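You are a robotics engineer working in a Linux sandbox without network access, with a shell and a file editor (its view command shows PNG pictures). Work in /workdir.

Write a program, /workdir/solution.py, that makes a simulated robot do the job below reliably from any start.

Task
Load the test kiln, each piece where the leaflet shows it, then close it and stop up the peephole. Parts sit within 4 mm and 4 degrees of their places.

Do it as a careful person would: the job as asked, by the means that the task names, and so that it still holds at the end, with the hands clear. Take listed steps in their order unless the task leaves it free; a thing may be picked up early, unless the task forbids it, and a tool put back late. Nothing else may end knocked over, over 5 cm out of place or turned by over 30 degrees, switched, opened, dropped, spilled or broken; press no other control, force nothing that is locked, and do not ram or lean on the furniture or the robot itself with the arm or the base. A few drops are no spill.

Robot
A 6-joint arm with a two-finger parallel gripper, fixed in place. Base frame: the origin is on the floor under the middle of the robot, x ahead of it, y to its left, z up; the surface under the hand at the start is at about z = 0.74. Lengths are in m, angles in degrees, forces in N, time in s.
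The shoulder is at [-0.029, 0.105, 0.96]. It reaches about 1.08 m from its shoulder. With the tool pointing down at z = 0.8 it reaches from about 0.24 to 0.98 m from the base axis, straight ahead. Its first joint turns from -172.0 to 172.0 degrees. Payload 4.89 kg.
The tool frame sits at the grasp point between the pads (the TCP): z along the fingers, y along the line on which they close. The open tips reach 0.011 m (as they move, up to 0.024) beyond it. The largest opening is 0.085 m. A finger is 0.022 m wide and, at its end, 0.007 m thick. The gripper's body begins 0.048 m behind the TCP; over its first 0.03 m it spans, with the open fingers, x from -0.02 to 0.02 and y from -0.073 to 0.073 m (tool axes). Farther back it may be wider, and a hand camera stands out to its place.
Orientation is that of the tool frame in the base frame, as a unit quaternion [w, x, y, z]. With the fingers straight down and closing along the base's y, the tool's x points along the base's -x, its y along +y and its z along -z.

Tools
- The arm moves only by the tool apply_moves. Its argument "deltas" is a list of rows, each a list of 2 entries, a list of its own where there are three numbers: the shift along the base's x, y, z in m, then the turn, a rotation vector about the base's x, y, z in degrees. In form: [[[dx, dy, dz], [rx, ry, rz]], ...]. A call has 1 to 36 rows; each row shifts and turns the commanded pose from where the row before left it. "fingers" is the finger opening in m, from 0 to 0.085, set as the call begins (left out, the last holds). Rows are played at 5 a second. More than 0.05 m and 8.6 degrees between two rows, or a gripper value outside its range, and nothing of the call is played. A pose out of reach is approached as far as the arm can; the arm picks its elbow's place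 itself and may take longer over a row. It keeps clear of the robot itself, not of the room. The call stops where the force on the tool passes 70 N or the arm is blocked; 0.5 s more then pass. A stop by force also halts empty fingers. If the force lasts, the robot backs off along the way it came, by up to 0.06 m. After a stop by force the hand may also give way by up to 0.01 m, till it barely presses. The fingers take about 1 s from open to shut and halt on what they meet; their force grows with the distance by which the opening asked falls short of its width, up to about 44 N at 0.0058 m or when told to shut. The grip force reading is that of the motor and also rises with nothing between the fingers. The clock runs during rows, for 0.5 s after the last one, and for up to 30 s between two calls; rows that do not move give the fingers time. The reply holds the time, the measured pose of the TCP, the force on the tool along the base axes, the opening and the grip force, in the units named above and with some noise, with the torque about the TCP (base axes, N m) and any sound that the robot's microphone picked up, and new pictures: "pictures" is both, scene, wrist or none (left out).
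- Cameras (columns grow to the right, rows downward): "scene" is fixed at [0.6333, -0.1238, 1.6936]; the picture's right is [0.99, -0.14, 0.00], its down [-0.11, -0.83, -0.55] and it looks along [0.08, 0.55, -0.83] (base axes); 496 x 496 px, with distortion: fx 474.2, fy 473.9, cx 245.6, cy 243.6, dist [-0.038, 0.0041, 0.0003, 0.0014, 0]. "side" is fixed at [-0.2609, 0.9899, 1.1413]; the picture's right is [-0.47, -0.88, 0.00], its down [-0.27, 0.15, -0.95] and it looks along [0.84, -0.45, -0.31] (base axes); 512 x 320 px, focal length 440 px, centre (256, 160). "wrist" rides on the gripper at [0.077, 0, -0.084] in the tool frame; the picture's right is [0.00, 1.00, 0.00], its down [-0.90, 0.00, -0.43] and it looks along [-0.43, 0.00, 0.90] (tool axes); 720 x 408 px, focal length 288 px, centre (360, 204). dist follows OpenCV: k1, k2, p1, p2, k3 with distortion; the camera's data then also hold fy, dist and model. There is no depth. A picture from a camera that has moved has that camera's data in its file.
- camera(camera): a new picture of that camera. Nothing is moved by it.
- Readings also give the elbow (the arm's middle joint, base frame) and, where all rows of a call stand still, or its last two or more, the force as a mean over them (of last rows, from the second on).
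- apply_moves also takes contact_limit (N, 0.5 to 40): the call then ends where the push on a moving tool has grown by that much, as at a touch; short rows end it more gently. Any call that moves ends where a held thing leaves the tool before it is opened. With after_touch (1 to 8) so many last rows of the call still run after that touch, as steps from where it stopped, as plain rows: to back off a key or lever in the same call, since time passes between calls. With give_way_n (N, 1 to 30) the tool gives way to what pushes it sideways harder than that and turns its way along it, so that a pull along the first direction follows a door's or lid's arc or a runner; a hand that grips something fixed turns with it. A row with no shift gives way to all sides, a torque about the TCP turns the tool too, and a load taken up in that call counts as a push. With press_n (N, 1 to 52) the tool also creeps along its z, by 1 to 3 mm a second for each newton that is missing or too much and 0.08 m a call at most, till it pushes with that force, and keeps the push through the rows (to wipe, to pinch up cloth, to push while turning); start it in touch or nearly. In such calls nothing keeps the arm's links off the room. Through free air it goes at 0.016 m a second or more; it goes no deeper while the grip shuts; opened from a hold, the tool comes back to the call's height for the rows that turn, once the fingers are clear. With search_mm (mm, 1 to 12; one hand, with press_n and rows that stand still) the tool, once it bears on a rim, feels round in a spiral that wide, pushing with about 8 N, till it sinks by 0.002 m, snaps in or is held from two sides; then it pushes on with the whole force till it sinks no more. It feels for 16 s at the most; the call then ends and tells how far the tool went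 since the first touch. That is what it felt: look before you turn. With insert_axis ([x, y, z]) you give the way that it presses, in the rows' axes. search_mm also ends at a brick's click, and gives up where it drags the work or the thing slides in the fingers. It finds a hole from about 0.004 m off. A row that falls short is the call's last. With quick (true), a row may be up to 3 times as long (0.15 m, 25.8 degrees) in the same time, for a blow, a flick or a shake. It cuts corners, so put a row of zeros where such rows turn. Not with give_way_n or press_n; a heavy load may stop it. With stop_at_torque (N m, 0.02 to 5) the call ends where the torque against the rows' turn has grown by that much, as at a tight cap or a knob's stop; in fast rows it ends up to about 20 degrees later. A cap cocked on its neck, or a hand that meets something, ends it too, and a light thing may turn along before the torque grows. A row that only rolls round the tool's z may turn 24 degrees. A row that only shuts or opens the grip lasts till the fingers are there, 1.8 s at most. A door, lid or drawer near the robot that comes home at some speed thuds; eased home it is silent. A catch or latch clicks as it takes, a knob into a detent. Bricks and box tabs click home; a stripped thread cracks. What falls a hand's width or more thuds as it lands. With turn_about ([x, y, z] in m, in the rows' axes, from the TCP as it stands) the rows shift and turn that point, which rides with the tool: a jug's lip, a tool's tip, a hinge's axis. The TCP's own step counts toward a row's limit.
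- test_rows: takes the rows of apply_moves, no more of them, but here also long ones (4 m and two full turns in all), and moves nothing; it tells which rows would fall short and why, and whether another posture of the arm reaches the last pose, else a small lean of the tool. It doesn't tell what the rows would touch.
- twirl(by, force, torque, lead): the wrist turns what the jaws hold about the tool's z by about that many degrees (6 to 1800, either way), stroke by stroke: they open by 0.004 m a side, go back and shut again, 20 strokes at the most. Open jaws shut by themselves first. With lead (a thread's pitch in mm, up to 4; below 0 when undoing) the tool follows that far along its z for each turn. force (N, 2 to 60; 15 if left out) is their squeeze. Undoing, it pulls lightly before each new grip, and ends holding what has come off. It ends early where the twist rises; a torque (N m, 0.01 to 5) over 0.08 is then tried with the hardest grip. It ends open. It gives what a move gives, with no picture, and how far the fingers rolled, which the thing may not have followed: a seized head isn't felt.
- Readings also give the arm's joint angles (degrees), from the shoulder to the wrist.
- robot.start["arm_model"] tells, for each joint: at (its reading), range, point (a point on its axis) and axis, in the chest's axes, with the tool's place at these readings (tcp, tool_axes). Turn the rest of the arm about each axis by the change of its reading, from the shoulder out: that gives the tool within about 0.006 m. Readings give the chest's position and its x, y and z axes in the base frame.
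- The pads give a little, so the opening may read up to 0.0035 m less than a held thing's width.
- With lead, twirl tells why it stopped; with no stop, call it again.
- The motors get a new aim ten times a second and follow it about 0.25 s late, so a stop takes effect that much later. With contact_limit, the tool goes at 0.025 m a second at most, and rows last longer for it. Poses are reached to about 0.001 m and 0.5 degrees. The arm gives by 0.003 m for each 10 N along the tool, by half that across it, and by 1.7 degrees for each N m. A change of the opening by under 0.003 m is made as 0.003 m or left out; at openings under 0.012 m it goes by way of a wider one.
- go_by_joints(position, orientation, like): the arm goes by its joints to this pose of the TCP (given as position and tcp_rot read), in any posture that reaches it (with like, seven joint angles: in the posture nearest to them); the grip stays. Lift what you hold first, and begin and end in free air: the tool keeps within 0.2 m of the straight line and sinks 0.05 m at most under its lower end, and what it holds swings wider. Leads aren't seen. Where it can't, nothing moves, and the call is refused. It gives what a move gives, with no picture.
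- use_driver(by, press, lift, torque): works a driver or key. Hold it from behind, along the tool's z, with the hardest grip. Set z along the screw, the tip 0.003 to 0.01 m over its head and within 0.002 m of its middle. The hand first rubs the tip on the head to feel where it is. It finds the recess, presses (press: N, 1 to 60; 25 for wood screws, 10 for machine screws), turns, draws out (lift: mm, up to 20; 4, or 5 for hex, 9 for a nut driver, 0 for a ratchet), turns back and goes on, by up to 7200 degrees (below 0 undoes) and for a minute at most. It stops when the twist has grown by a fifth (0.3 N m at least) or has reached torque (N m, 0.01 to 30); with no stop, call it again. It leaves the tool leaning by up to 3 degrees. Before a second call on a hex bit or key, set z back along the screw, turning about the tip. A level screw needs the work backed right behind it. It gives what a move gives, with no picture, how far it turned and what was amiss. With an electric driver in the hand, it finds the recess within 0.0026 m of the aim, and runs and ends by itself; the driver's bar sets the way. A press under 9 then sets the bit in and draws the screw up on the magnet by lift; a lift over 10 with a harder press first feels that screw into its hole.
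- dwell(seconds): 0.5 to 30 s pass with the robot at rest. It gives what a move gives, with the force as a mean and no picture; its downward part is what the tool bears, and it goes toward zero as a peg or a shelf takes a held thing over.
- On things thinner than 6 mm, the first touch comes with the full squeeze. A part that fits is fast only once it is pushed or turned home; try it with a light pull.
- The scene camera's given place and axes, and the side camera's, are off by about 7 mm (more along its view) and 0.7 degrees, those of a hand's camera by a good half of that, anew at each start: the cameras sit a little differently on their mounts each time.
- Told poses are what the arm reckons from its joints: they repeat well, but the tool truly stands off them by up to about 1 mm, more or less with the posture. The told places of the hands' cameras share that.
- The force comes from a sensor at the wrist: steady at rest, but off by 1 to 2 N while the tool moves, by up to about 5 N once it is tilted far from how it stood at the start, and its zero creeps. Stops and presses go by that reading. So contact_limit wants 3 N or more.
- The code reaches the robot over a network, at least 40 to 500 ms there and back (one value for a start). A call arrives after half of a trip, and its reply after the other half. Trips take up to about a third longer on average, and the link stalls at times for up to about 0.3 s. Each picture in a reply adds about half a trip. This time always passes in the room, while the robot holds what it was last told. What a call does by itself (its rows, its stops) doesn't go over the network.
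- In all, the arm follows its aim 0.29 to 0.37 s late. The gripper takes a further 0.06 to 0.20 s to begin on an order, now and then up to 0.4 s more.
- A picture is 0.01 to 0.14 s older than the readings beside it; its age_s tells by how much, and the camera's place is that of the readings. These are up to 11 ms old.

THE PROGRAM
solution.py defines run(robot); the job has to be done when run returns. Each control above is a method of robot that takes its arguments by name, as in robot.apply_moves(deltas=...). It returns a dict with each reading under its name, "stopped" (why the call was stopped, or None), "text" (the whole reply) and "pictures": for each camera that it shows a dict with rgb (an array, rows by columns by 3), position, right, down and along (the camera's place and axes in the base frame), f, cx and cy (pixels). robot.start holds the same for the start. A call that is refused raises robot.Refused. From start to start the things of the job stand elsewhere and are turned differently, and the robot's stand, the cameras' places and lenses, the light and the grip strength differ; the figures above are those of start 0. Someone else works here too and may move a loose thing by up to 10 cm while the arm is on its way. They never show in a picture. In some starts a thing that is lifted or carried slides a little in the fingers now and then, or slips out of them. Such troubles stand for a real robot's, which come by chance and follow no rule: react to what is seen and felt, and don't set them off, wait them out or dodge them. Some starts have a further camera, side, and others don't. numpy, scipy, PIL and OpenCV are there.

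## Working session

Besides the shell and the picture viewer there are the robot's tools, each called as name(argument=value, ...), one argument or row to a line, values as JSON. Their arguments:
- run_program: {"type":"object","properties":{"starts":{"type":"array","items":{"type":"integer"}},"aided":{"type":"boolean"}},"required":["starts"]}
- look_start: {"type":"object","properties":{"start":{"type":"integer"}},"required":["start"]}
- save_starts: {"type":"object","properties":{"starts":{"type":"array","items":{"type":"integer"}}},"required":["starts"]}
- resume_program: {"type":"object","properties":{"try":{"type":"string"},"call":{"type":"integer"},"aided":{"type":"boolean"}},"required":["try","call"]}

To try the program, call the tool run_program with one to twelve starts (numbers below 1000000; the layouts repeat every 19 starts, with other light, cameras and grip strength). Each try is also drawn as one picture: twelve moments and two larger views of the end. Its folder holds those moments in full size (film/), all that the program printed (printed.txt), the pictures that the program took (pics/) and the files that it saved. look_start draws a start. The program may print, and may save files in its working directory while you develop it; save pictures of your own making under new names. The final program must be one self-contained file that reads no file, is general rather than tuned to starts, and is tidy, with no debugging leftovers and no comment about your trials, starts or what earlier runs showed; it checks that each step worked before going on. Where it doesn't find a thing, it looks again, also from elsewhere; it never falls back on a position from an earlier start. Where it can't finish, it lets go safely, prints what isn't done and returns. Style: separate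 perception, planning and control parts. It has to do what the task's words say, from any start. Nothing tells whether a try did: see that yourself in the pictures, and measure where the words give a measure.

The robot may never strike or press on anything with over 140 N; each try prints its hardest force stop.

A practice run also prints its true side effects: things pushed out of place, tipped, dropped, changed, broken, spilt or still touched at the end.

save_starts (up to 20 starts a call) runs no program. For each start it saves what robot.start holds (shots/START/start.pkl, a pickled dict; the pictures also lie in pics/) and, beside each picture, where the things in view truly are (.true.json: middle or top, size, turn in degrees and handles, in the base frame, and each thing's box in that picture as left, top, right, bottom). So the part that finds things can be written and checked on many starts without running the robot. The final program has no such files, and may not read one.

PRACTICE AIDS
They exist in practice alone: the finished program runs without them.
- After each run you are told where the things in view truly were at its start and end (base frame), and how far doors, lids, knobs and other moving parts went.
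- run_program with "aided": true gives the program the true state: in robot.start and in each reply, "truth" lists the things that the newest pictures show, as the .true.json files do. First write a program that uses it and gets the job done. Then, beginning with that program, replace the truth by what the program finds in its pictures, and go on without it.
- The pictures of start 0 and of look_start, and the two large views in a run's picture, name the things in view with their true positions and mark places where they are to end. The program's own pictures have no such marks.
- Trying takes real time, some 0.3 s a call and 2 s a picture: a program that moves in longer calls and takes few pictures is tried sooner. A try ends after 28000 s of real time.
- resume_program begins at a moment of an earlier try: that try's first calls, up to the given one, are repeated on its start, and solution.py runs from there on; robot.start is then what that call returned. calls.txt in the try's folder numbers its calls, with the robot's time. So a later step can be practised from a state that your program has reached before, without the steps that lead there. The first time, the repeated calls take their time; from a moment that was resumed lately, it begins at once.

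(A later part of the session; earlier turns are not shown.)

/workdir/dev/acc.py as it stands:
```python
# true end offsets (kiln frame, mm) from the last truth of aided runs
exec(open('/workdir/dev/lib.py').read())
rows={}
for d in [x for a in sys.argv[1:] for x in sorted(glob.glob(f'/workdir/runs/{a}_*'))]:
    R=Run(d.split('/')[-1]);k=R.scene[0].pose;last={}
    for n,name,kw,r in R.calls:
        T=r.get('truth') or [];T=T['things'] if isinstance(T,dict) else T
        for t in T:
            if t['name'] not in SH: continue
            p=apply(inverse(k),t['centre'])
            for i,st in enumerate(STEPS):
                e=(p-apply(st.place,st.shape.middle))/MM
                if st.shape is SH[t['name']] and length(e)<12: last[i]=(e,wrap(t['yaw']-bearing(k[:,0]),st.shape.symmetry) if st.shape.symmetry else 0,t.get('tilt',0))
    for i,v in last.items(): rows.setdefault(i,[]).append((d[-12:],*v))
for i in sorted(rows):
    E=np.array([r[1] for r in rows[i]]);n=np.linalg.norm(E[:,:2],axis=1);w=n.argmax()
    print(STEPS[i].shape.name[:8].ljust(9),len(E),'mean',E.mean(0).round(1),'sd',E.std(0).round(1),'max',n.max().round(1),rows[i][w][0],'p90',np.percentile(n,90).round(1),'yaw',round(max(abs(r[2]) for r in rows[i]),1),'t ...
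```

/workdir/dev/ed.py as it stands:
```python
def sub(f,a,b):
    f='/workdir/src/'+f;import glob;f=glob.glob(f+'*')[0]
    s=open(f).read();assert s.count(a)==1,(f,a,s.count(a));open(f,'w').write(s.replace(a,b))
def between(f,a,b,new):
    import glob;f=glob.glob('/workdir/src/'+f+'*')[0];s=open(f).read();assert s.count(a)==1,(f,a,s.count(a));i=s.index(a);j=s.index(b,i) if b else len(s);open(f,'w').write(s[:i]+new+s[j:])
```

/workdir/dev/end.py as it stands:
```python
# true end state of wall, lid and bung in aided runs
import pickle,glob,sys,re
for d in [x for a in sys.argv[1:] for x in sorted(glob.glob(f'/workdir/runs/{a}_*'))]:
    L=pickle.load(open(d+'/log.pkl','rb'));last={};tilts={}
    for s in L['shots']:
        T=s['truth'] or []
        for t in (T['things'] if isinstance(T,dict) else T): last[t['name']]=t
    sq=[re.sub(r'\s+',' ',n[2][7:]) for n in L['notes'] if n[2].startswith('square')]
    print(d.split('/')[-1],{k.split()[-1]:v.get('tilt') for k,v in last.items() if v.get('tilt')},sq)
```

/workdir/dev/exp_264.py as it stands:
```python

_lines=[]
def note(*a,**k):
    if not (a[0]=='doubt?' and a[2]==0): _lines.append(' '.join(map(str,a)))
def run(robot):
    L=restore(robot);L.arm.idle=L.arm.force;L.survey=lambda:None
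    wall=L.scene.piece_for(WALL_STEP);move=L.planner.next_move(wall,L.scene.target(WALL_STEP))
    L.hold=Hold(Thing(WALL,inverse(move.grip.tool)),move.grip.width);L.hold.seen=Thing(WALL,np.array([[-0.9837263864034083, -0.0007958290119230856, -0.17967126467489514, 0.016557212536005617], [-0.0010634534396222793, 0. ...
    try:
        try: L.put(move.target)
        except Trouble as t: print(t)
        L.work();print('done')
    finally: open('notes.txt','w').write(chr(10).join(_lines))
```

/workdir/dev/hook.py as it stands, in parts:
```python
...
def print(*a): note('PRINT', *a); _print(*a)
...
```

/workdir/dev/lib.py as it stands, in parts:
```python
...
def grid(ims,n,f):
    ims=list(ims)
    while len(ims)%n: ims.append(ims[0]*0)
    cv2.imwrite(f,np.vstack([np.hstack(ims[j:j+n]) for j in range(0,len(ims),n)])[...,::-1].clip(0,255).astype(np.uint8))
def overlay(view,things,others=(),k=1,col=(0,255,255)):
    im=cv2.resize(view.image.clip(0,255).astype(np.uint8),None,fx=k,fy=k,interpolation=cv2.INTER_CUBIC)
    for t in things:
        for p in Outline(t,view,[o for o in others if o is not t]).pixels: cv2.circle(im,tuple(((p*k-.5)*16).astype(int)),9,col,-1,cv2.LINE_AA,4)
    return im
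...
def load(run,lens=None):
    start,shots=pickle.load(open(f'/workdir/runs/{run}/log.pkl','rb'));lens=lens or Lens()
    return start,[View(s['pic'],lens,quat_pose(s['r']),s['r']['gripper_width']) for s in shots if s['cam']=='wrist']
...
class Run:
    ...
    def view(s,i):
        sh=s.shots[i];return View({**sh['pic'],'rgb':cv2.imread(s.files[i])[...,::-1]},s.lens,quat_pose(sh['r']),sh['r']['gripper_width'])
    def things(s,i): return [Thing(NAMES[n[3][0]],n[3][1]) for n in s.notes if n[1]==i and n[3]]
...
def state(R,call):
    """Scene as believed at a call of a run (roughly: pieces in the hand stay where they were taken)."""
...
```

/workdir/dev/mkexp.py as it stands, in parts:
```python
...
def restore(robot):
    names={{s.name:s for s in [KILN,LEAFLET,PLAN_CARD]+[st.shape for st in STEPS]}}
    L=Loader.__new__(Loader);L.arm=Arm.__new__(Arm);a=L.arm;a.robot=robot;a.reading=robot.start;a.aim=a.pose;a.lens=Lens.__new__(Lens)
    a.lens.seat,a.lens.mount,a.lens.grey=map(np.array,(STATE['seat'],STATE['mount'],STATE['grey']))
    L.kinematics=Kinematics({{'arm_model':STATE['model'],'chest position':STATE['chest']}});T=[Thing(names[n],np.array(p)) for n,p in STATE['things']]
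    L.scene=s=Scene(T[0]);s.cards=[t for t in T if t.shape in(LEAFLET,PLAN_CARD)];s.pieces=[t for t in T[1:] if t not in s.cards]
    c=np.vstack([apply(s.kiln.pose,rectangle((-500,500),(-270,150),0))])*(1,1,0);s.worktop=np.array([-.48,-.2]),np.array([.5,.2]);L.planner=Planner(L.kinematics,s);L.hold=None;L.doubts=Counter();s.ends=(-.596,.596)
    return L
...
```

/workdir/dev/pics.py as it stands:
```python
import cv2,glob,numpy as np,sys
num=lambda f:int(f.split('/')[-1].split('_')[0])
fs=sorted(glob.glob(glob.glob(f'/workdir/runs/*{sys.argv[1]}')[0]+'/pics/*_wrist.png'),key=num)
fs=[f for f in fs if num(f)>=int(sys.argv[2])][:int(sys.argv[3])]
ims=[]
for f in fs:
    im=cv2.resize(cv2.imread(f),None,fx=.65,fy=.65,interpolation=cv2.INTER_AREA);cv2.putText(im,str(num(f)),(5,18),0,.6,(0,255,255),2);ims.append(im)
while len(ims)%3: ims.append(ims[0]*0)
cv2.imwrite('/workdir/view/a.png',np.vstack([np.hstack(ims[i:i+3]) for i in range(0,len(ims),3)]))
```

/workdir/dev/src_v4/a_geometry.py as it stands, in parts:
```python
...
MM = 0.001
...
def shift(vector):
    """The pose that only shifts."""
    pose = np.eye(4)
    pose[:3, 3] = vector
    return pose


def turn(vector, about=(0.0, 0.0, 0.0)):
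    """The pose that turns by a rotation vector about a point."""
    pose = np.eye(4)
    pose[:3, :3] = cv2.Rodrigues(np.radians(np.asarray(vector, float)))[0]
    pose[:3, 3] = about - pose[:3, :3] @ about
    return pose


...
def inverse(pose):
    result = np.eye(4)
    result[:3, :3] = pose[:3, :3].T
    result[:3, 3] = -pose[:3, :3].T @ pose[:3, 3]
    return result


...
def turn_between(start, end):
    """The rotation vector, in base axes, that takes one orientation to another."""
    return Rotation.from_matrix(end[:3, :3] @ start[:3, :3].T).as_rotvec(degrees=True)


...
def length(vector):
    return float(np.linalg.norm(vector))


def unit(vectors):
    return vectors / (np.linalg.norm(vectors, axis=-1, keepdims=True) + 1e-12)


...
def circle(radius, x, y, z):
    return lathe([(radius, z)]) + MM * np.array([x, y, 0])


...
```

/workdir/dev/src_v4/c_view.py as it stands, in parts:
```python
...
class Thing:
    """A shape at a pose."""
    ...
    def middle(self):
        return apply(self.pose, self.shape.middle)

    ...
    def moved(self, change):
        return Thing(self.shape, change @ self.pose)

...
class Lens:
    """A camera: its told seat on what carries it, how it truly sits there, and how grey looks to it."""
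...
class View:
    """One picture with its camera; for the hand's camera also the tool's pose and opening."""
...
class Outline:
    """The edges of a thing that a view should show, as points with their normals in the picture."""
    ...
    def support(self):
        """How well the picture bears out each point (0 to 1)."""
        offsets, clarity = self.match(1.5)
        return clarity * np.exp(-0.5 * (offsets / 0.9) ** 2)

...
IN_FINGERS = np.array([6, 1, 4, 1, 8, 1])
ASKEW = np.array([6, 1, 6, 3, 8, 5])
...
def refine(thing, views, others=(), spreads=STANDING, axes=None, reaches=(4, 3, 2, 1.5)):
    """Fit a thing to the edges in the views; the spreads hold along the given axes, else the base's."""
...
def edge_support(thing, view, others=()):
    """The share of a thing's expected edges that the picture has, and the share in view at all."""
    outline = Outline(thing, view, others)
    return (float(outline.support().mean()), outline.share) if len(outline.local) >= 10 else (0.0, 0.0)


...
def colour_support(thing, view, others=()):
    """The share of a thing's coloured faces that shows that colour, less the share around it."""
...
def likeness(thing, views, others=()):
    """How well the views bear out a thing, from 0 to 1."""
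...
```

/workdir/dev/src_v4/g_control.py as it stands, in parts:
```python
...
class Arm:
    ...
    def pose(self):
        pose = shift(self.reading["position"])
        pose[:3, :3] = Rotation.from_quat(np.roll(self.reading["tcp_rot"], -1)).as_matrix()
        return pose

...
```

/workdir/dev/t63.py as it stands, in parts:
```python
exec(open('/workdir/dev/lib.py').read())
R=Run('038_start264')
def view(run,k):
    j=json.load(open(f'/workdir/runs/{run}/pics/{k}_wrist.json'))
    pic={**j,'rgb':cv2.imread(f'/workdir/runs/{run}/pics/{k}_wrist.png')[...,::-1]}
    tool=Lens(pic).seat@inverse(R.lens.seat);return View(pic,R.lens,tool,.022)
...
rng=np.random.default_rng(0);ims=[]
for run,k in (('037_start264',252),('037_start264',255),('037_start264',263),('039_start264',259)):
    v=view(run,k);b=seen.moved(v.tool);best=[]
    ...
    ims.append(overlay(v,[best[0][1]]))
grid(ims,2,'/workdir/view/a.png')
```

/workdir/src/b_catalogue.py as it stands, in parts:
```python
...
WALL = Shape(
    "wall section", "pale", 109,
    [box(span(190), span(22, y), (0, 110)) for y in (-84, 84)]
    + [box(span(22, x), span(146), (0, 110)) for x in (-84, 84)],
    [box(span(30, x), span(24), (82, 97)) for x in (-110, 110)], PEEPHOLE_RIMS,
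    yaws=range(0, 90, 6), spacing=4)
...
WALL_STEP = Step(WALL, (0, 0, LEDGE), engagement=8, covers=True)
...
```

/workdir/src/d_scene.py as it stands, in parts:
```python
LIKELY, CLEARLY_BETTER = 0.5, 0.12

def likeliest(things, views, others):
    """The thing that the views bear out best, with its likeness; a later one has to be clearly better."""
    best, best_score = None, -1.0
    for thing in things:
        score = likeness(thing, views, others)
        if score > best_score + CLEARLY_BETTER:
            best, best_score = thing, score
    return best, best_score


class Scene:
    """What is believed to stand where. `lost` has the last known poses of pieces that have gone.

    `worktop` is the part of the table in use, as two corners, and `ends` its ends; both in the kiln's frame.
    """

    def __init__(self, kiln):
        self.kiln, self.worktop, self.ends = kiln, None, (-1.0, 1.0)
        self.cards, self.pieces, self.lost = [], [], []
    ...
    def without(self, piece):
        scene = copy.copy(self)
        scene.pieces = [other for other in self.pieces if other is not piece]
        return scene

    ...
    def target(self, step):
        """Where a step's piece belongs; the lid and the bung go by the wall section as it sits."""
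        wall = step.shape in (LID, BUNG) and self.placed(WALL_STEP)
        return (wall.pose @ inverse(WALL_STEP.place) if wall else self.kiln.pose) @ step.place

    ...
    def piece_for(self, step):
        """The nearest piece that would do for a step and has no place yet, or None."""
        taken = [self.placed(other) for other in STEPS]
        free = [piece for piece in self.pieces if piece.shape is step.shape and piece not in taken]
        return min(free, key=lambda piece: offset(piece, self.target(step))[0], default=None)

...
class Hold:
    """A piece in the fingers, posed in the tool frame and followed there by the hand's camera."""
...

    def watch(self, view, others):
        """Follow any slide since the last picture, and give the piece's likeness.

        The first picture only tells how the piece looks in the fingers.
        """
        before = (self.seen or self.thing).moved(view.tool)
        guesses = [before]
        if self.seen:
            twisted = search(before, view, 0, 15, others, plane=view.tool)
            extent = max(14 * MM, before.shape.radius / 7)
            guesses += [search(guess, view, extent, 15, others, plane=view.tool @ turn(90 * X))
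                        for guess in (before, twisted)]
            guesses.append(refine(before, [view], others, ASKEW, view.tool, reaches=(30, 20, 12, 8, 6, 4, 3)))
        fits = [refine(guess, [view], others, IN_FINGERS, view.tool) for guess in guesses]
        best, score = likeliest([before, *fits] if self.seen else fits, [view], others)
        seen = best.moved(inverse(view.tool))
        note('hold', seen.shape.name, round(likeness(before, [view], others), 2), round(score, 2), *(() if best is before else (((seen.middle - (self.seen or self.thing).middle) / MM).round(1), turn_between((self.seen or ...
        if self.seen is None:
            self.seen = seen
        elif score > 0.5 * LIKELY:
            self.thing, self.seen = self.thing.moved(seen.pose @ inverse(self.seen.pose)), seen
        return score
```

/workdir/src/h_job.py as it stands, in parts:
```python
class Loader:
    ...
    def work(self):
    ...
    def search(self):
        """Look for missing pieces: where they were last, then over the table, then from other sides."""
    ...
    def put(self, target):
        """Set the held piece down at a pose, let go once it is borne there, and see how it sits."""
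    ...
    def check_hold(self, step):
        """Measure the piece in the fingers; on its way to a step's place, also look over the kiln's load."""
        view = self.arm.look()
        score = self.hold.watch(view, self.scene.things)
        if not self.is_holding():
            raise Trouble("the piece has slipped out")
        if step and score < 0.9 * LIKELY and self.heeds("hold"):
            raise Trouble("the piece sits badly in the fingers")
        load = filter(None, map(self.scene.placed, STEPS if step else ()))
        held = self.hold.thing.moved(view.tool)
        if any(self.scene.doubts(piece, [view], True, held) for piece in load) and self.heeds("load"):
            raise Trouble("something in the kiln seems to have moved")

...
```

```bash
cd /workdir && for d in runs/040_start*; do echo "$d" | cut -c10-; grep -A0 -E "(hold|move|placed) wall|badly" $d/notes.txt | sed 's/wall section //' | cut -c1-80 | tr -s ' ' | paste -sd'|' ; done | cut -c1-700; python dev/acc.py 040 | tail -16; python dev/end.py 040 | cut -c1-150 | head -14
```

```text
start266
204 p56 move 10.1 8.4 [ 50. 74. 33. 143. 73. -22.] |--|211 p58 hold 0.28 0.35 [ 0.5 -0.1 -0.7] [ 0.3 -0.2 0. ] |214 p58 move 10.1 8.4 [ 50. 74. 33. 143. 73. -22.] |--|221 p60 hold 0.22 0.31 [ 0.9 0.1 -1.3] [0.1 0.3 0.2] |224 p61 hold 0.09 0.31 [ 0.4 -0.7 1. ] [ 0.6 -0.2 -0.5] SLID|224 p61 PRINT wall section: the piece sits badly in the fingers|226 p62 hold 0.22 0.22|--|241 p67 move 1.6 0.0 [ 46. 54. 57. 111. 90. 1.] |--|248 p69 hold 0.3 0.45 [ 0.2 0.1 -1.2] [ 0. 0.2 -0. ] |251 p70 hold 0.14 0.42 [ 0.1 -0.3 1. ] [ 0.7 -0.2 -0.1] SLID|--|261 p71 placed [1. 0.1]
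start267
213 p58 move 2.2 0.0 [ 60. 64. 36. 101. 90. -78.] |--|220 p60 hold 0.29 0.65 [-0.4 0.4 -1. ] [ 0.1 -0.3 0.1] |223 p61 hold 0.21 0.54 [0.2 0.1 1.2] [-0.5 0.2 -0. ] SLID|--|231 p62 placed [0.9 0.2]
start268
204 p56 move 12.7 10.4 [ 51. 73. 25. 118. 89. -2.] |--|211 p58 hold 0.28 0.72 [ 1.8 -1. -0.5] [0.1 0.3 0.2] |214 p59 hold 0.37 0.75 [-0.7 -0.4 2.1] [ 0.5 -0. -0.3] SLID|--|222 p60 placed [0.9 0.1]
start269
221 p61 move 13.1 6.0 [ 62. 76. 24. 126. 76. -25.] relay|--|228 p63 hold 0.32 0.7 [-0.2 0.8 0.7] [-0.4 0.1 -0.1] |231 p64 hold 0.43 0.7 [-0. -0. 0.5] [-0.2 -0.1 -0. ] SLID|--|238 p65 move 1.6 0.0 [56. 65. 34. 99. 90. -4.] |--|245 p67 hold 0.55 0.72 [0.5 0.4 0.2] [-0.2 -0.1 -0.1] |248 p68 hold 0.41 0.82 [ 0.2 -0.4 1. ] [ 0.8 -0.1 -0.1] SLID|--|257 p69 placed [1.1 0.1]
start271
222 p61 move 3.4 1.7 [ 57. 73. 26. 118. 85. -14.] |--|229 p63 hold 0.54 0.59 [-0.2 0.1 0.1] [ 0. -0. -0.1] |232 p64 hold 0.35 0.35|232 p64 PRINT wall section: the piece sits badly in the fingers|234 p65 hold 0.34 0.76 [ 0. -0.1 0.8] [ 0.4 -0.1 -0.1] SLID|--|249 p70 move 1.6 0.0 [ 50. 42. 78. 121. 90. 5.] |--|256 p72 hold 0.6 0.48 [-0.4 0.2 -0.7] [-0.2 0.4 -0. ] |259 p72 move 1.6 0.0 [ 50. 42. 79. 121. 90. 5.] |--|266 p74 hold 0.56 0.69 [-0.2 0.4 -1. ] [-0.5 0.1 0. ] |269 p75 hold 0.38 0.59 [ 0.5 -0.3 0.2] [ 0.4 -0.2 -0.1] SLID|--|277 p76 placed [1.2 0.1]
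start273
221 p60 move 2.1 0.0 [ 67. 60. 45. 105. 90. -78.] |--|228 p62 hold 0.29 0.41 [-0.5 0. -1. ] [ 0.1 -0. 0.2] |231 p62 move 2.1 0.0 [ 68. 60. 45. 105. 90. -78.] |--|238 p64 hold 0.38 0.53 [-0.6 0.1 -0.1] [-0.1 -0.2 0.2] |242 p65 hold 0.18 0.63 [0.2 0.2 1.2] [-0.8 0.2 -0.1] SLID|--|252 p66 placed [1. 0.1]
start274
208 p57 move 12.8 5.1 [ 59. 72. 26. 114. 103. 38.] relay|--|215 p59 hold 0.31 0.62 [-0.6 -0.3 0.1] [-0. -0.1 -0.1] |218 p60 hold 0.45 0.74 [ 0. -0.2 1.1] [0.7 0.1 0.1] SLID|--|225 p61 move 1.9 0.0 [ 61. 65. 36. 100. 90. 11.] |--|232 p63 hold 0.29 0.6 [-0.1 -0.3 -1.4] [ 0. -0.2 0.1] |235 p64 hold 0.27 0.63 [0. 0.3 1.2] [-0.7 0. 0. ] SLID|--|244 p65 placed [1.2 0.1]
start275
223 p60 move 7.5 6.0 [ 52. 76. 24. 130. 88. -3.] |--|230 p62 hold 0.22 0.42 [-0.1 -0.1 0.5] [ 0.2 -0. -0.1] |233 p62 move 7.5 6.0 [ 52. 76. 24. 130. 88. -3.] |--|240 p64 hold 0.49 0.64 [-0.2 0.3 -0.1] [-0.2 -0. 0. ] |243 p65 hold 0.13 0.31 [ 0. -0. 1.4] [ 0.4 -0.3 -0.6] SLID|243 p65 PRINT wall section: the piece sits badly in the fingers|245 p66 hold 0.41 0.41|--|260 p71 move 1.6 0.0 [ 50. 56. 53. 109. 90. 4.] |--|267 p73 hold 0.45 0.63 [0. 0.4 0.4] [-0.4 0.2 0.1] |270 p74 hold 0.19 0.55 [-0.1 -0.4 1.5] [ 0.8 -0.1 0. ] SLID|--|278 p75 placed [1.2 0. ]
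start276
220 p62 move 2.3 0.0 [ 65. 53. 58. 111. 90. -91.] |--|227 p64 hold 0.52 0.62 [-0.2 0.2 -0.4] [-0.2 -0.4 0.1] |230 p65 hold 0.32 0.66 [0.1 0.1 0.5] [-0.5 0.1 0. ] SLID|--|239 p66 placed [0.9 0.2]
start282
221 p61 move 12.5 10.4 [ 47. 66. 38. 124. 86. -11.] |--|228 p63 hold 0.43 0.6 [ 0. -0.4 -0.8] [ 0.3 -0.1 0.3] |231 p64 hold 0.41 0.69 [ 0.1 -0.3 1. ] [ 0.9 0. -0.4] SLID|--|241 p65 placed [1. 0.1]
start283
204 p56 move 1.9 0.2 [ 54. 64. 39. 112. 94. 26.] |--|212 p58 hold 0.21 0.62 [ 0.6 -0. -0.3] [-0.4 0.1 0. ] |215 p59 hold 0.13 0.35 [-0.3 -0.5 1.2] [ 0.9 -0.4 -0.1] SLID|215 p59 PRINT wall section: the piece sits badly in the fingers|217 p60 hold 0.58 0.58|--|232 p65 move 1.6 0.0 [ 42. 46. 72. 118. 90. -3.] |--|239 p67 hold 0.39 0.61 [ 0.1 -0.2 -0.5] [-0.1 -0.1 0.1] |242 p68 hold 0.27 0.51 [ 0.2 -0.3 0.8] [ 0.6 -0.1 -0.1] SLID|--|252 p69 placed [1. 0.1]
start284
205 p56 move 2.1 0.0 [ 61. 54. 56. 110. 90. -67.] |--|212 p58 hold 0.23 0.59 [-0. 0.1 -0.7] [ 0.4 -0.3 0. ] |215 p59 hold 0.14 0.62 [-0. 0.3 1.9] [-1. -0. -0.] SLID|--|226 p60 placed [0.3 0.4]
pink dis  12 mean [ 0.   0.3 -0.1] sd [0.4 0.5 0.3] max 1.3 040_start273 p90 1.0 yaw 0 tilt 0
yellow d  12 mean [ 0.4  0.3 -0.1] sd [0.5 0.4 0.3] max 1.6 040_start267 p90 1.3 yaw 0 tilt 0
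prop      12 mean [-0.2  0.4  0.2] sd [0.6 0.5 0.3] max 1.7 040_start273 p90 1.3 yaw 0.1 tilt 0
prop      12 mean [-0.6  0.4  0.2] sd [0.3 0.5 0.3] max 1.5 040_start273 p90 1.3 yaw 0.1 tilt 0
shelf     12 mean [-0.1 -0.3  0.2] sd [0.4 0.8 0.3] max 1.5 040_start275 p90 1.2 yaw 1.0 tilt 0
shelf     12 mean [0.2 0.1 0.2] sd [0.4 0.6 0.3] max 1.5 040_start273 p90 1.1 yaw 1.0 tilt 0
green va  12 mean [-0.   0.3  0.5] sd [0.6 0.6 0.3] max 1.6 040_start284 p90 1.4 yaw 0 tilt 0
blue cup  12 mean [-0.2  0.1  0.5] sd [0.7 0.3 0.3] max 1.3 040_start266 p90 1.0 yaw 0 tilt 0
cone pac  12 mean [0.1 0.  0.5] sd [0.5 0.5 0.3] max 1.1 040_start267 p90 1.0 yaw 0.1 tilt 0
purple b  12 mean [0.1 0.2 0.4] sd [0.5 0.5 0.3] max 1.5 040_start284 p90 1.0 yaw 0 tilt 0
wall sec  12 mean [0.2 0.9 0.2] sd [0.6 0.6 0.3] max 2.3 040_start273 p90 1.6 yaw 0.1 tilt 0
lid       12 mean [0.2 0.6 0.2] sd [0.7 0.7 0.3] max 1.7 040_start274 p90 1.5 yaw 1.0 tilt 0
bung      12 mean [-0.2 -0.8 -0.8] sd [0.7 0.6 0.3] max 1.8 040_start268 p90 1.6 yaw 1.0 tilt 3
040_start266 {'bung': 3} ['-0.2 [ 2.1 -0.4 0.9] [-0. 0.2 -1. ] 3']
040_start267 {'bung': 3} ['0.4 [ 1.4 -0.2 0.6] [ 0.6 -0.2 -0.8] 3']
040_start268 {'bung': 3} ['-1.4 [ 1.5 -0.4 0.3] [-1.4 -0.8 -0.3] 3']
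040_start269 {'bung': 3} ['0.5 [ 2. -0.1 -0.4] [0.5 0.5 0. ] 3']
040_start271 {'bung': 3} ['0.3 [2. 0.3 0.7] [0.4 0. 0.1] 3']
040_start273 {'bung': 3} ['-0.9 [ 2.8 0.1 -0.1] [-0.9 -0.8 -0.2] 3']
040_start274 {'bung': 3} ['-0.9 [ 3.4 0.5 -0.2] [-1. 0.1 -0.5] 3']
040_start275 {'bung': 3} ['-1.2 [ 3.1 -0.2 -0. ] [-1.2 0.2 -1. ] 3']
040_start276 {'bung': 3} ['-1.2 [ 1.9 -0.4 0.3] [-1.1 -2. -0.5] 3']
040_start282 {'bung': 3} ['-0.5 [ 3.4 -0.3 0.2] [-0.4 -0.1 -0. ] 3']
040_start283 {'bung': 3} ['0.3 [ 3. 0.3 -0.5] [ 0.2 -1. -0.5] 3']
040_start284 {'bung': 3} ['0.0 [ 2.2 -0.4 0.1] [ 0.1 -0.1 -0.5] 3']
```

```bash
cd /workdir && cat > dev/t65.py <<'E'
exec(open('/workdir/dev/lib.py').read())
ims=[]
for run,i in (('040_start266',60),('040_start266',61),('040_start271',64),('040_start275',65),('040_start283',59),('040_start273',62)):
    R=Run(run);v=R.view(i);t=R.things(i)[0];o=Outline(t,v);s=o.support()
    print(run,i,np.round(edge_support(t,v),2),round(colour_support(t,v),2),len(s))
    im=v.image.clip(0,255).astype(np.uint8)
    for p,q in zip(o.pixels,s): cv2.circle(im,tuple(((p-.5)*16).astype(int)),20,(int(255*(1-q)),int(255*q),0),-1,cv2.LINE_AA,4)
    ims.append(im)
grid(ims,2,'/workdir/view/a.png')
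E
python dev/t65.py | head
```

```text
040_start266 60 [0.76 0.23] 0.5 53
040_start266 61 [0.72 0.23] 0.5 55
040_start271 64 [0.65 0.3 ] 0.37 116
040_start275 65 [0.71 0.28] 0.35 78
040_start283 59 [0.93 0.27] 0.32 102
040_start273 62 [0.66 0.3 ] 0.44 136
```

View /workdir/view/a.png

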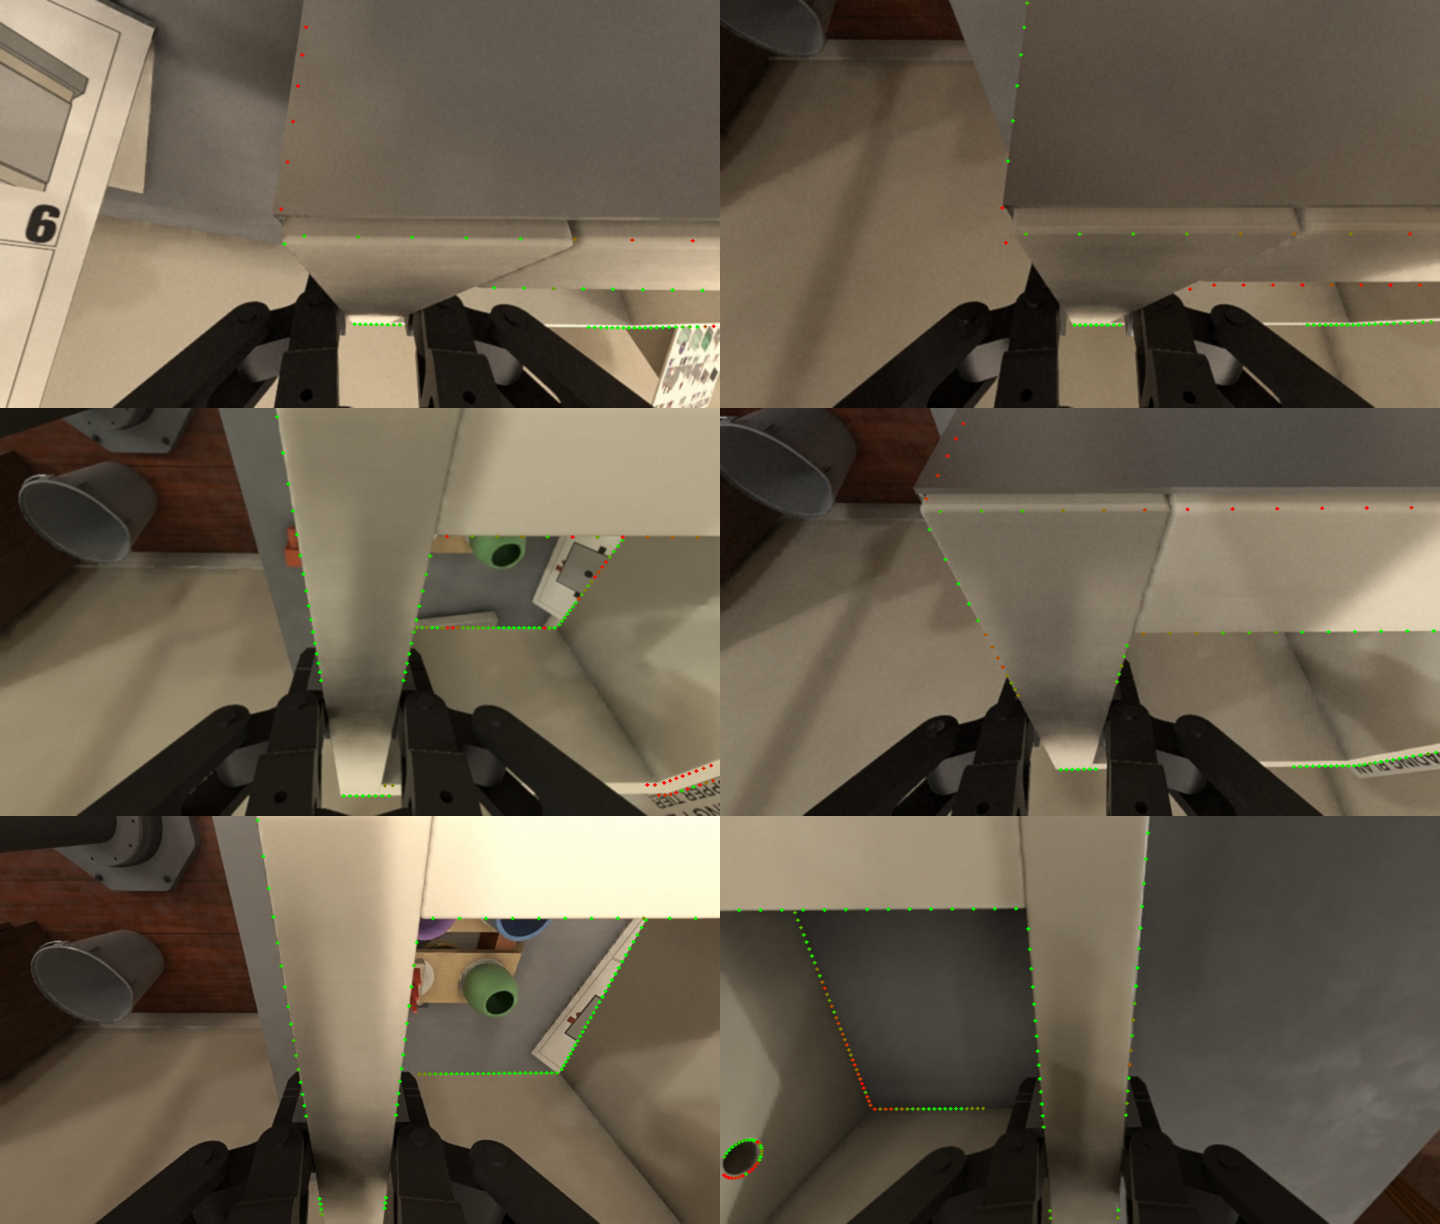

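```bash
cd /workdir && python - <<'E'
exec(open('/workdir/dev/ed.py').read())
between('d','def likeliest(things, views, others):','class Scene:',
'''def likeliest(things, views, others, measure=likeness):
    """The thing that the views bear out best, with its likeness; a later one has to be clearly better."""
    best, best_score = None, -1.0
    for thing in things:
        score = measure(thing, views, others)
        if score > best_score + CLEARLY_BETTER:
            best, best_score = thing, score
    return best, best_score


def held_likeness(thing, views, others):
    """The wall section fills the picture and lies in the hand's shade, so only its edges count."""
    return edge_support(thing, views[0], others)[0] if thing.shape is WALL else likeness(thing, views, others)


''')
sub('d','''if self.seen else fits, [view], others)''','''if self.seen else fits, [view], others, held_likeness)''')
sub('d','''round(likeness(before, [view], others), 2), round(score, 2), *(()''','''round(held_likeness(before, [view], others), 2), round(score, 2), *(()''')
E
cat > dev/t66.py <<'E'
# replay the wall's hold sequences against the truth
exec(open('/workdir/dev/lib.py').read())
import os
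for d in sys.argv[1:]:
    R=Run(os.path.basename(d));H=None;out=''
    for j,(n,i,t,th,_) in enumerate(R.notes):
        if t.startswith('hold wall'):
            v=R.view(i);logged=Thing(WALL,th[1]);sc,pl,held=state(R,n);others=sc.without(held).things
            if R.notes[j-1][2].startswith('grip'):
                H=Hold(held.moved(inverse(v.tool)),.022);first=True
            else: first=False
            s=H.watch(v,others);est=H.seen.moved(v.tool)
            tr=[x for x in (R.shots[i]['truth'] or []) if x['name']=='kiln wall section']
            e=lambda q:(np.array(q.middle)-tr[0]['centre'])/MM if tr else np.zeros(3)
            if first: e0,l0=e(est),e(logged);out+=' || %.2f'%s
            else: out+=' > %.2f err %.1f (was %.1f) slid %.0f'%(s,length(e(est)-e0),length(e(logged)-l0),length((H.seen.middle-s0.middle))/MM)+('' if tr else ' notruth')
            if first: s0=H.seen
    print(d[5:],out,flush=True)
E
export OMP_NUM_THREADS=1 OPENBLAS_NUM_THREADS=1
python dev/t66.py runs/040_start* runs/035_start23[89] runs/035_start240 runs/035_start229 > /tmp/a.txt 2>&1 & python dev/t66.py runs/036_start* runs/031_start215 runs/031_start220 > /tmp/b.txt 2>&1; wait; cat /tmp/a.txt /tmp/b.txt | head -40 | cut -c1-230
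```

```text
040_start266  || 0.75 || 0.83 > 0.80 err 0.9 (was 1.6) slid 3 > 0.74 err 2.1 (was 0.5) slid 3 || 0.83 > 0.86 err 0.5 (was 0.5) slid 1
040_start267  || 0.85 > 0.80 err 0.8 (was 0.8) slid 1
040_start268  || 0.72 > 0.76 err 1.1 (was 1.1) slid 2
040_start269  || 0.72 > 0.74 err 0.1 (was 1.2) slid 0 || 0.79 > 0.84 err 1.0 (was 1.0) slid 1
040_start271  || 0.70 > 0.65 err 1.3 (was 1.3) slid 0 > 0.76 err 0.6 (was 0.6) slid 1 || 0.72 || 0.79 > 0.88 err 1.0 (was 1.0) slid 1
040_start273  || 0.66 || 0.64 > 0.75 err 0.9 (was 0.9) slid 1
040_start274  || 0.65 > 0.74 err 0.5 (was 0.4) slid 1 || 0.77 > 0.84 err 0.4 (was 0.4) slid 1
040_start275  || 0.83 || 0.83 > 0.71 err 0.9 (was 0.9) slid 1 > 0.71 err 0.4 (was 0.6) slid 1 || 0.86 > 0.83 err 1.6 (was 1.6) slid 2
040_start276  || 0.62 > 0.67 err 1.0 (was 1.0) slid 0
040_start282  || 0.60 > 0.69 err 1.1 (was 1.1) slid 1
040_start283  || 0.87 > 0.93 err 0.7 (was 0.7) slid 1 > 0.93 err 0.8 (was 0.6) slid 2 || 0.89 > 0.92 err 0.7 (was 0.7) slid 1
040_start284  || 0.80 > 0.82 err 1.1 (was 1.1) slid 2
035_start238  || 0.63 > 0.74 err 1.8 (was 1.8) slid 16
035_start239  || 0.74 > 0.77 err 1.5 (was 1.9) slid 9
035_start240  || 0.84 > 0.44 err 13.8 (was 13.5) slid 9
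035_start229  || 0.87 > 0.86 err 0.7 (was 1.2) slid 4
036_start241  || 0.72 > 0.77 err 0.4 (was 0.4) slid 1 > 0.77 err 0.9 (was 0.9) slid 7
036_start242  || 0.89 > 0.77 err 0.1 (was 0.1) slid 2
036_start243  || 0.80 > 0.81 err 1.2 (was 1.2) slid 4
036_start244  || 0.71 > 0.77 err 1.2 (was 1.2) slid 7
036_start245  || 0.77 > 0.77 err 0.7 (was 0.7) slid 9
036_start246  || 0.79 > 0.79 err 0.7 (was 0.8) slid 9
036_start247  || 0.65 || 0.67 > 0.71 err 3.4 (was 1.6) slid 0
036_start248  || 0.78 > 0.87 err 0.3 (was 0.3) slid 1
036_start249  || 0.68 > 0.66 err 1.5 (was 1.5) slid 2
036_start250  || 0.76 > 0.67 err 1.5 (was 1.4) slid 1 || 0.89 > 0.88 err 1.1 (was 1.2) slid 2
036_start251  || 0.73 > 0.76 err 0.4 (was 0.4) slid 2
036_start252  || 0.75 > 0.80 err 0.7 (was 0.4) slid 1
031_start215  || 0.85 > 0.85 err 0.9 (was 0.9) slid 5
031_start220  || 0.72 > 0.75 err 1.9 (was 1.9) slid 8
```

```bash
cd /workdir && cat > dev/t67.py <<'E'
exec(open('/workdir/dev/lib.py').read())
R8=Run('038_start264')
def view(run,k):
    j=json.load(open(f'/workdir/runs/{run}/pics/{k}_wrist.json'))
    pic={**j,'rgb':cv2.imread(f'/workdir/runs/{run}/pics/{k}_wrist.png')[...,::-1]}
    tool=Lens(pic).seat@inverse(R8.lens.seat);return View(pic,R8.lens,tool,.022)
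s8=R8.things(58)[0].moved(inverse(R8.view(58).tool))
R=Run('035_start240');s0=R.things(68)[-1].moved(inverse(R.view(68).tool))
print([x for x in R.shots[69]['truth'] if 'wall' in x['name']], [x for x in R.shots[68]['truth'] if 'wall' in x['name']],R.things(68)[-1].middle)
ims=[]
for seen,v in ((s0,R.view(69)),(s8,view('037_start264',255)),(s8,view('039_start264',259))):
    b=seen.moved(v.tool);best=[]
    for down in (0,8,16,24):
      for sag in (0,4,8):
        lever=(b.middle-v.tool[:3,3])*(1,1,0)
        g=b.moved(shift(-down*MM*Z)@turn(sag*unit(np.cross(Z,lever)),v.tool[:3,3]))
        g=search(g,v,8*MM,5,plane=v.tool@turn(90*X))
        f=refine(g,[v],(),ASKEW,v.tool,reaches=(12,8,6,4,3,2,1.5));best.append((edge_support(f,v)[0],f,down,sag))
    best.sort(key=lambda e:-e[0])
    for s,f,down,sag in best[:3]:
        t=f.moved(inverse(v.tool))
        print(down,sag,round(s,2),((t.middle-seen.middle)/MM).round(1),turn_between(seen.pose,t.pose).round(1),f.middle.round(3))
    ims.append(overlay(v,[best[0][1]]))
grid(ims,2,'/workdir/view/a.png')
E
python dev/t67.py | cut -c1-600 | head -30
```

```text
[{'name': 'kiln wall section', 'centre': [0.604, 0.449, 0.927], 'size': [0.25, 0.19, 0.11], 'yaw': -45.0, 'tilt': 6, 'foot_top_z': [0.862, 0.992]}] [{'name': 'kiln wall section', 'centre': [0.43, 0.753, 0.795], 'size': [0.25, 0.19, 0.11], 'yaw': -45.0, 'tilt': 0, 'foot_top_z': [0.74, 0.85]}] [0.4306588  0.75242308 0.79539781]
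8 8 0.77 [ 0.7 -5.1 20.3] [6.  0.9 0.1] [0.604 0.448 0.927]
16 8 0.77 [ 0.7 -5.1 20.3] [6.  0.9 0.1] [0.604 0.448 0.927]
8 4 0.77 [ 0.7 -5.  20.3] [6.  0.9 0.1] [0.604 0.448 0.927]
24 4 0.49 [ 1.7 -2.6 30.4] [ 5.9 -0.6 -0.6] [0.644 0.483 0.916]
24 8 0.49 [ 1.7 -2.5 30.3] [ 6.  -0.6 -0.7] [0.644 0.483 0.916]
16 8 0.46 [ 5.4 -2.9 27.9] [ 5.8  1.5 -1.1] [0.641 0.486 0.917]
8 4 0.47 [ 1.3 -2.7 22.6] [ 4.8 -1.3 -0.3] [0.476 0.67  0.849]
0 8 0.46 [ 5.8 -3.4 26.7] [ 6.1  1.7 -1. ] [0.474 0.667 0.844]
24 8 0.46 [ 1.9 -3.2 29.6] [ 6.6 -0.8 -1.1] [0.477 0.67  0.842]
```

View /workdir/view/a.png

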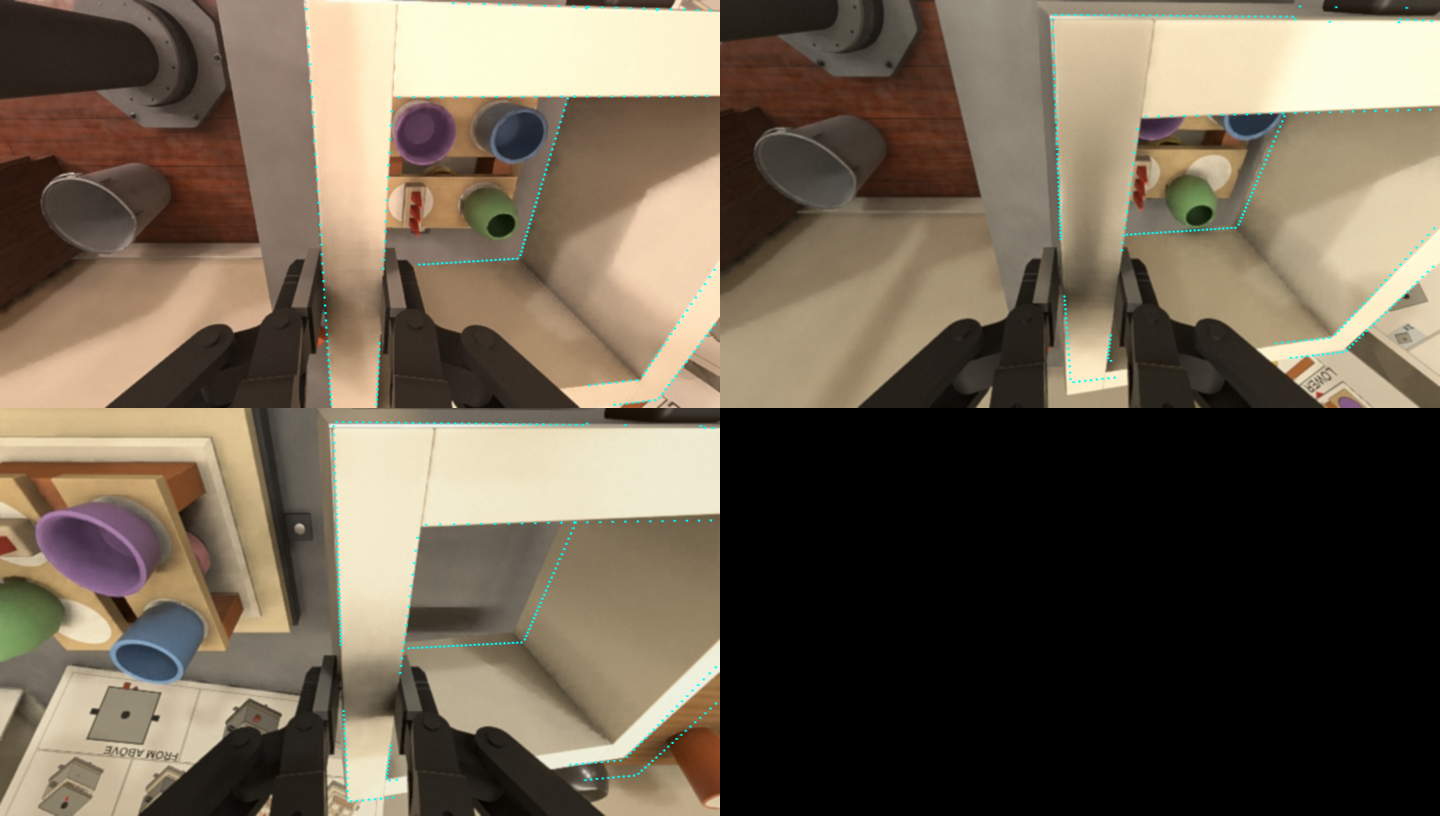

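```bash
cd /workdir && python - <<'E'
exec(open('/workdir/dev/ed.py').read())
between('d','''        before = (self.seen or self.thing).moved(view.tool)''','''        fits = [refine(guess, [view], others, IN_FINGERS''',
'''        before = (self.seen or self.thing).moved(view.tool)
        guesses = [before, *self.slides(before, view, others)] if self.seen else [before]
''')
sub('d','''    def watch(self, view, others):''','''    @staticmethod
    def slides(thing, view, others):
        """Guesses at how a held thing has moved: along the pads, twisted, askew, or with its far side sunk."""
        tcp, pads = view.tool[:3, 3], view.tool @ turn(90 * X)
        extent = max(14 * MM, thing.shape.radius / 7)
        for guess in (thing, search(thing, view, 0, 15, others, plane=view.tool)):
            yield search(guess, view, extent, 15, others, plane=pads)
        yield refine(thing, [view], others, ASKEW, view.tool, reaches=(30, 20, 12, 8, 6, 4, 3))
        for sag in (3, 6, 9) if thing.shape is WALL else ():
            sunk = thing.moved(turn(sag * unit(np.cross(Z, thing.middle - tcp)), tcp))
            yield refine(search(sunk, view, extent, 5, others, plane=pads), [view], others, ASKEW, view.tool,
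                         reaches=(12, 8, 6, 4, 3))

    def watch(self, view, others):''')
sub('h','if step and score < 0.9 * LIKELY and','if step and score < LIKELY and')
E
export OMP_NUM_THREADS=1 OPENBLAS_NUM_THREADS=1
cat > dev/t68.py <<'E'
exec(open('/workdir/dev/t67.py').read().split("R=Run('035")[0])
def note(*a,**k): print(*a)
for run,k in (('037_start264',255),('037_start264',263),('039_start264',259)):
    H=Hold(s8,.022);H.seen=s8;t0=time.time();H.watch(view(run,k),[]);print(round(time.time()-t0,1))
E
python dev/t68.py | head
python dev/t66.py runs/040_start* runs/035_start23[89] runs/035_start240 runs/035_start229 > /tmp/a.txt 2>&1 & python dev/t66.py runs/036_start* runs/031_start215 runs/031_start220 > /tmp/b.txt 2>&1; wait; cat /tmp/a.txt /tmp/b.txt | head -40 | sed 's/err //g' | cut -c1-200
```

```text
hold wall section 0.17 0.73 [ 5.5 -7.6 22.4] [ 8.4  0.9 -1.1] SLID
2.7
hold wall section 0.09 0.82 [ 5.2 -0.7 14.5] [ 0.9  2.8 -0.2] SLID
2.6
hold wall section 0.12 0.69 [ 5.8 -7.4 22.3] [ 8.2  1.1 -1.2] SLID
2.4
040_start266  || 0.75 || 0.83 > 0.80 0.9 (was 1.6) slid 3 > 0.74 2.1 (was 0.5) slid 3 || 0.83 > 0.86 0.5 (was 0.5) slid 1
040_start267  || 0.85 > 0.80 0.8 (was 0.8) slid 1
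040_start268  || 0.72 > 0.76 1.1 (was 1.1) slid 2
040_start269  || 0.72 > 0.74 0.1 (was 1.2) slid 0 || 0.79 > 0.84 1.0 (was 1.0) slid 1
040_start271  || 0.70 > 0.65 1.3 (was 1.3) slid 0 > 0.76 0.6 (was 0.6) slid 1 || 0.72 || 0.79 > 0.88 1.0 (was 1.0) slid 1
040_start273  || 0.66 || 0.64 > 0.75 0.9 (was 0.9) slid 1
040_start274  || 0.65 > 0.74 0.5 (was 0.4) slid 1 || 0.77 > 0.84 0.4 (was 0.4) slid 1
040_start275  || 0.83 || 0.83 > 0.71 0.9 (was 0.9) slid 1 > 0.71 0.4 (was 0.6) slid 1 || 0.86 > 0.83 1.6 (was 1.6) slid 2
040_start276  || 0.62 > 0.67 1.0 (was 1.0) slid 0
040_start282  || 0.60 > 0.69 1.1 (was 1.1) slid 1
040_start283  || 0.87 > 0.93 0.7 (was 0.7) slid 1 > 0.93 0.8 (was 0.6) slid 2 || 0.89 > 0.92 0.7 (was 0.7) slid 1
040_start284  || 0.80 > 0.82 1.1 (was 1.1) slid 2
035_start238  || 0.63 > 0.74 1.8 (was 1.8) slid 16
035_start239  || 0.74 > 0.77 1.5 (was 1.9) slid 9
035_start240  || 0.84 > 0.77 0.7 (was 13.5) slid 21
035_start229  || 0.87 > 0.86 0.7 (was 1.2) slid 4
036_start241  || 0.72 > 0.77 0.4 (was 0.4) slid 1 > 0.77 0.9 (was 0.9) slid 7
036_start242  || 0.89 > 0.77 0.1 (was 0.1) slid 2
036_start243  || 0.80 > 0.81 1.2 (was 1.2) slid 4
036_start244  || 0.71 > 0.77 1.2 (was 1.2) slid 7
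036_start245  || 0.77 > 0.77 0.7 (was 0.7) slid 9
036_start246  || 0.79 > 0.79 0.7 (was 0.8) slid 9
036_start247  || 0.65 || 0.67 > 0.71 3.4 (was 1.6) slid 0
036_start248  || 0.78 > 0.87 0.3 (was 0.3) slid 1
036_start249  || 0.68 > 0.66 1.5 (was 1.5) slid 2
036_start250  || 0.76 > 0.67 1.5 (was 1.4) slid 1 || 0.89 > 0.88 1.1 (was 1.2) slid 2
036_start251  || 0.73 > 0.76 0.4 (was 0.4) slid 2
036_start252  || 0.75 > 0.80 0.7 (was 0.4) slid 1
031_start215  || 0.85 > 0.85 0.9 (was 0.9) slid 5
031_start220  || 0.72 > 0.75 1.9 (was 1.9) slid 8
```

```bash
cd /workdir; cat > dev/mk_hold.py <<'E'
exec(open('/workdir/dev/lib.py').read())
R=Run(sys.argv[1]);i=int(sys.argv[2]);v=R.view(i);seen=R.things(i)[-1].moved(inverse(v.tool));held=state(R,R.shots[i]['n'])[2].moved(inverse(v.tool))
open('/workdir/dev/exp_hold.py','w').write(f'''
_lines=[]
def note(*a,**k):
    if not (a[0]=='doubt?' and a[2]==0): _lines.append(' '.join(map(str,a)))
def run(robot):
    L=restore(robot);L.arm.idle=L.arm.force;L.survey=lambda:None
    wall=L.scene.piece_for(WALL_STEP)
    L.hold=Hold(Thing(WALL,np.array({held.pose.tolist()})),.022);L.hold.seen=Thing(WALL,np.array({seen.pose.tolist()}));L.scene.pieces.remove(wall)
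    try:
        try: L.put(L.scene.target(WALL_STEP))
        except Trouble as t: print(t)
        L.work();print('done')
    finally: open('notes.txt','w').write(chr(10).join(_lines))
''')
E
python dev/mk_hold.py 035_start240 68 && grep -n "wall" runs/035_start240/notes.txt | sed -n 2,8p | cut -c1-100; python dev/mkexp.py 035_start240 251 dev/exp_hold.py && python -c "import solution"; rm -rf __pycache__
```

```text
130:243 p66 move wall section 2.1 0.0 [ 56.  45.  72. 117.  90. 101.] 
131:245 p67 sight wall section 0.77 [0.0004 0.0937]
133:250 p68 hold wall section 0.38 0.7 [-0.6 -0.2 -1. ] [-0.  -0.5 -0. ] 
134:253 p69 hold wall section 0.24 0.54 [2.1 2.7 9. ] [-1.7  1.5 -0. ] SLID
136:260 p70 sight wall section 0.83 [0.0016 0.028 ]
137:260 p70 placed wall section [1.6 0. ]
138:264 p72 doubt? wall section 2 0.75 [0. 0.]
```

resume_program(
  try="035_start240",
  call=252,
)

```text
start 240: the program ran to its end; ended at 825 s after 70 calls; force stops 0; side effects: none; picture: runs/041_start240/film.png
truly, at the start (base frame, m): kiln prop middle [0.121, 0.667, 0.759], turned 129.0 degrees; kiln shelf middle [0.309, 0.575, 0.744], turned -47.0 degrees; kiln prop middle [0.233, 0.712, 0.759], turned -94.0 degrees; kiln shelf middle [0.401, 0.457, 0.744], turned -150.0 degrees; pink unfired dish middle [0.555, 0.303, 0.751], turned 148.0 degrees; yellow unfired dish middle [0.834, 0.022, 0.751], turned 27.0 degrees; blue unfired cup middle [0.59, 0.227, 0.759], turned 54.0 degrees; green unfired vase middle [0.46, 0.541, 0.761], turned -173.0 degrees; purple unfired bowl middle [0.815, 0.452, 0.754], turned -156.0 degrees; witness cone pack middle [0.907, 0.079, 0.758], turned -90.0 degrees; kiln wall section middle [0.43, 0.753, 0.795],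 turned -45.0 degrees; kiln lid middle [0.861, 0.241, 0.766], turned -36.0 degrees; peephole bung middle [0.718, 0.117, 0.752], turned -176.0 degrees
truly, at the end (base frame, m): kiln prop middle [0.572, 0.417, 0.802], turned -45.0 degrees; kiln shelf middle [0.633, 0.428, 0.825], turned -45.0 degrees; kiln prop middle [0.644, 0.489, 0.802], turned 135.0 degrees; kiln shelf middle [0.582, 0.477, 0.825], turned 135.0 degrees; pink unfired dish middle [0.585, 0.475, 0.794], turned 119.0 degrees; yellow unfired dish middle [0.63, 0.431, 0.794], turned -18.0 degrees; blue unfired cup middle [0.606, 0.501, 0.849], turned -8.0 degrees; green unfired vase middle [0.657, 0.451, 0.851], turned -121.0 degrees; purple unfired bowl middle [0.561, 0.454, 0.844], turned 161.0 degrees; witness cone pack middle [0.61, 0.406, 0.848], turned -45.0 degrees; kiln wall section middle [0.609, 0.453, 0.83], turned -45.0 degrees; kiln lid middle [0.608, 0.453, 0.904], turned -45.0 degrees; peephole bung middle [0.565, 0.36, 0.848], turned -45.0 degrees; test kiln leaflet middle [0.821, 0.674, 0.873], turned -47.0 degrees
done
```

```bash
cd /workdir && cut -c1-110 runs/041_start240/notes.txt | head -16; python dev/pics.py 041_start240 1 3
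```

```text
hold wall section 0.25 0.71 [ 0.6 -5.2 20.2] [6.2 0.7 0.1] SLID
doubt? green vase 1 0.79 [0. 0.]
doubt? blue cup 1 0.81 [0. 0.]
doubt? cone pack 1 0.77 [0. 0.]
doubt? purple bowl 1 0.88 [0. 0.]
touch 6.4 [-0.6, 0.4, -5.0] 22.8 [-0.6 -5.1  6.4]
hold wall section 0.4 0.81 [ 0.4  2.7 -1.5] [-3.1  0.3  0. ] SLID
doubt? green vase 1 0.78 [0. 0.]
doubt? blue cup 1 0.76 [0. 0.]
doubt? cone pack 1 0.63 [0. 0.]
touch 0.2 [-0.8, 1.4, 0.7] 22.8 [ 0.3 -2.8  0.2]
sight wall section 0.82 [0.0011 0.03  ]
doubt? wall section 2 0.69 [0. 0.]
doubt? purple bowl 2 0.78 [0.001 0.   ]
doubt? cone pack 2 0.84 [0. 0.]
doubt? blue cup 2 0.78 [0. 0.]
```

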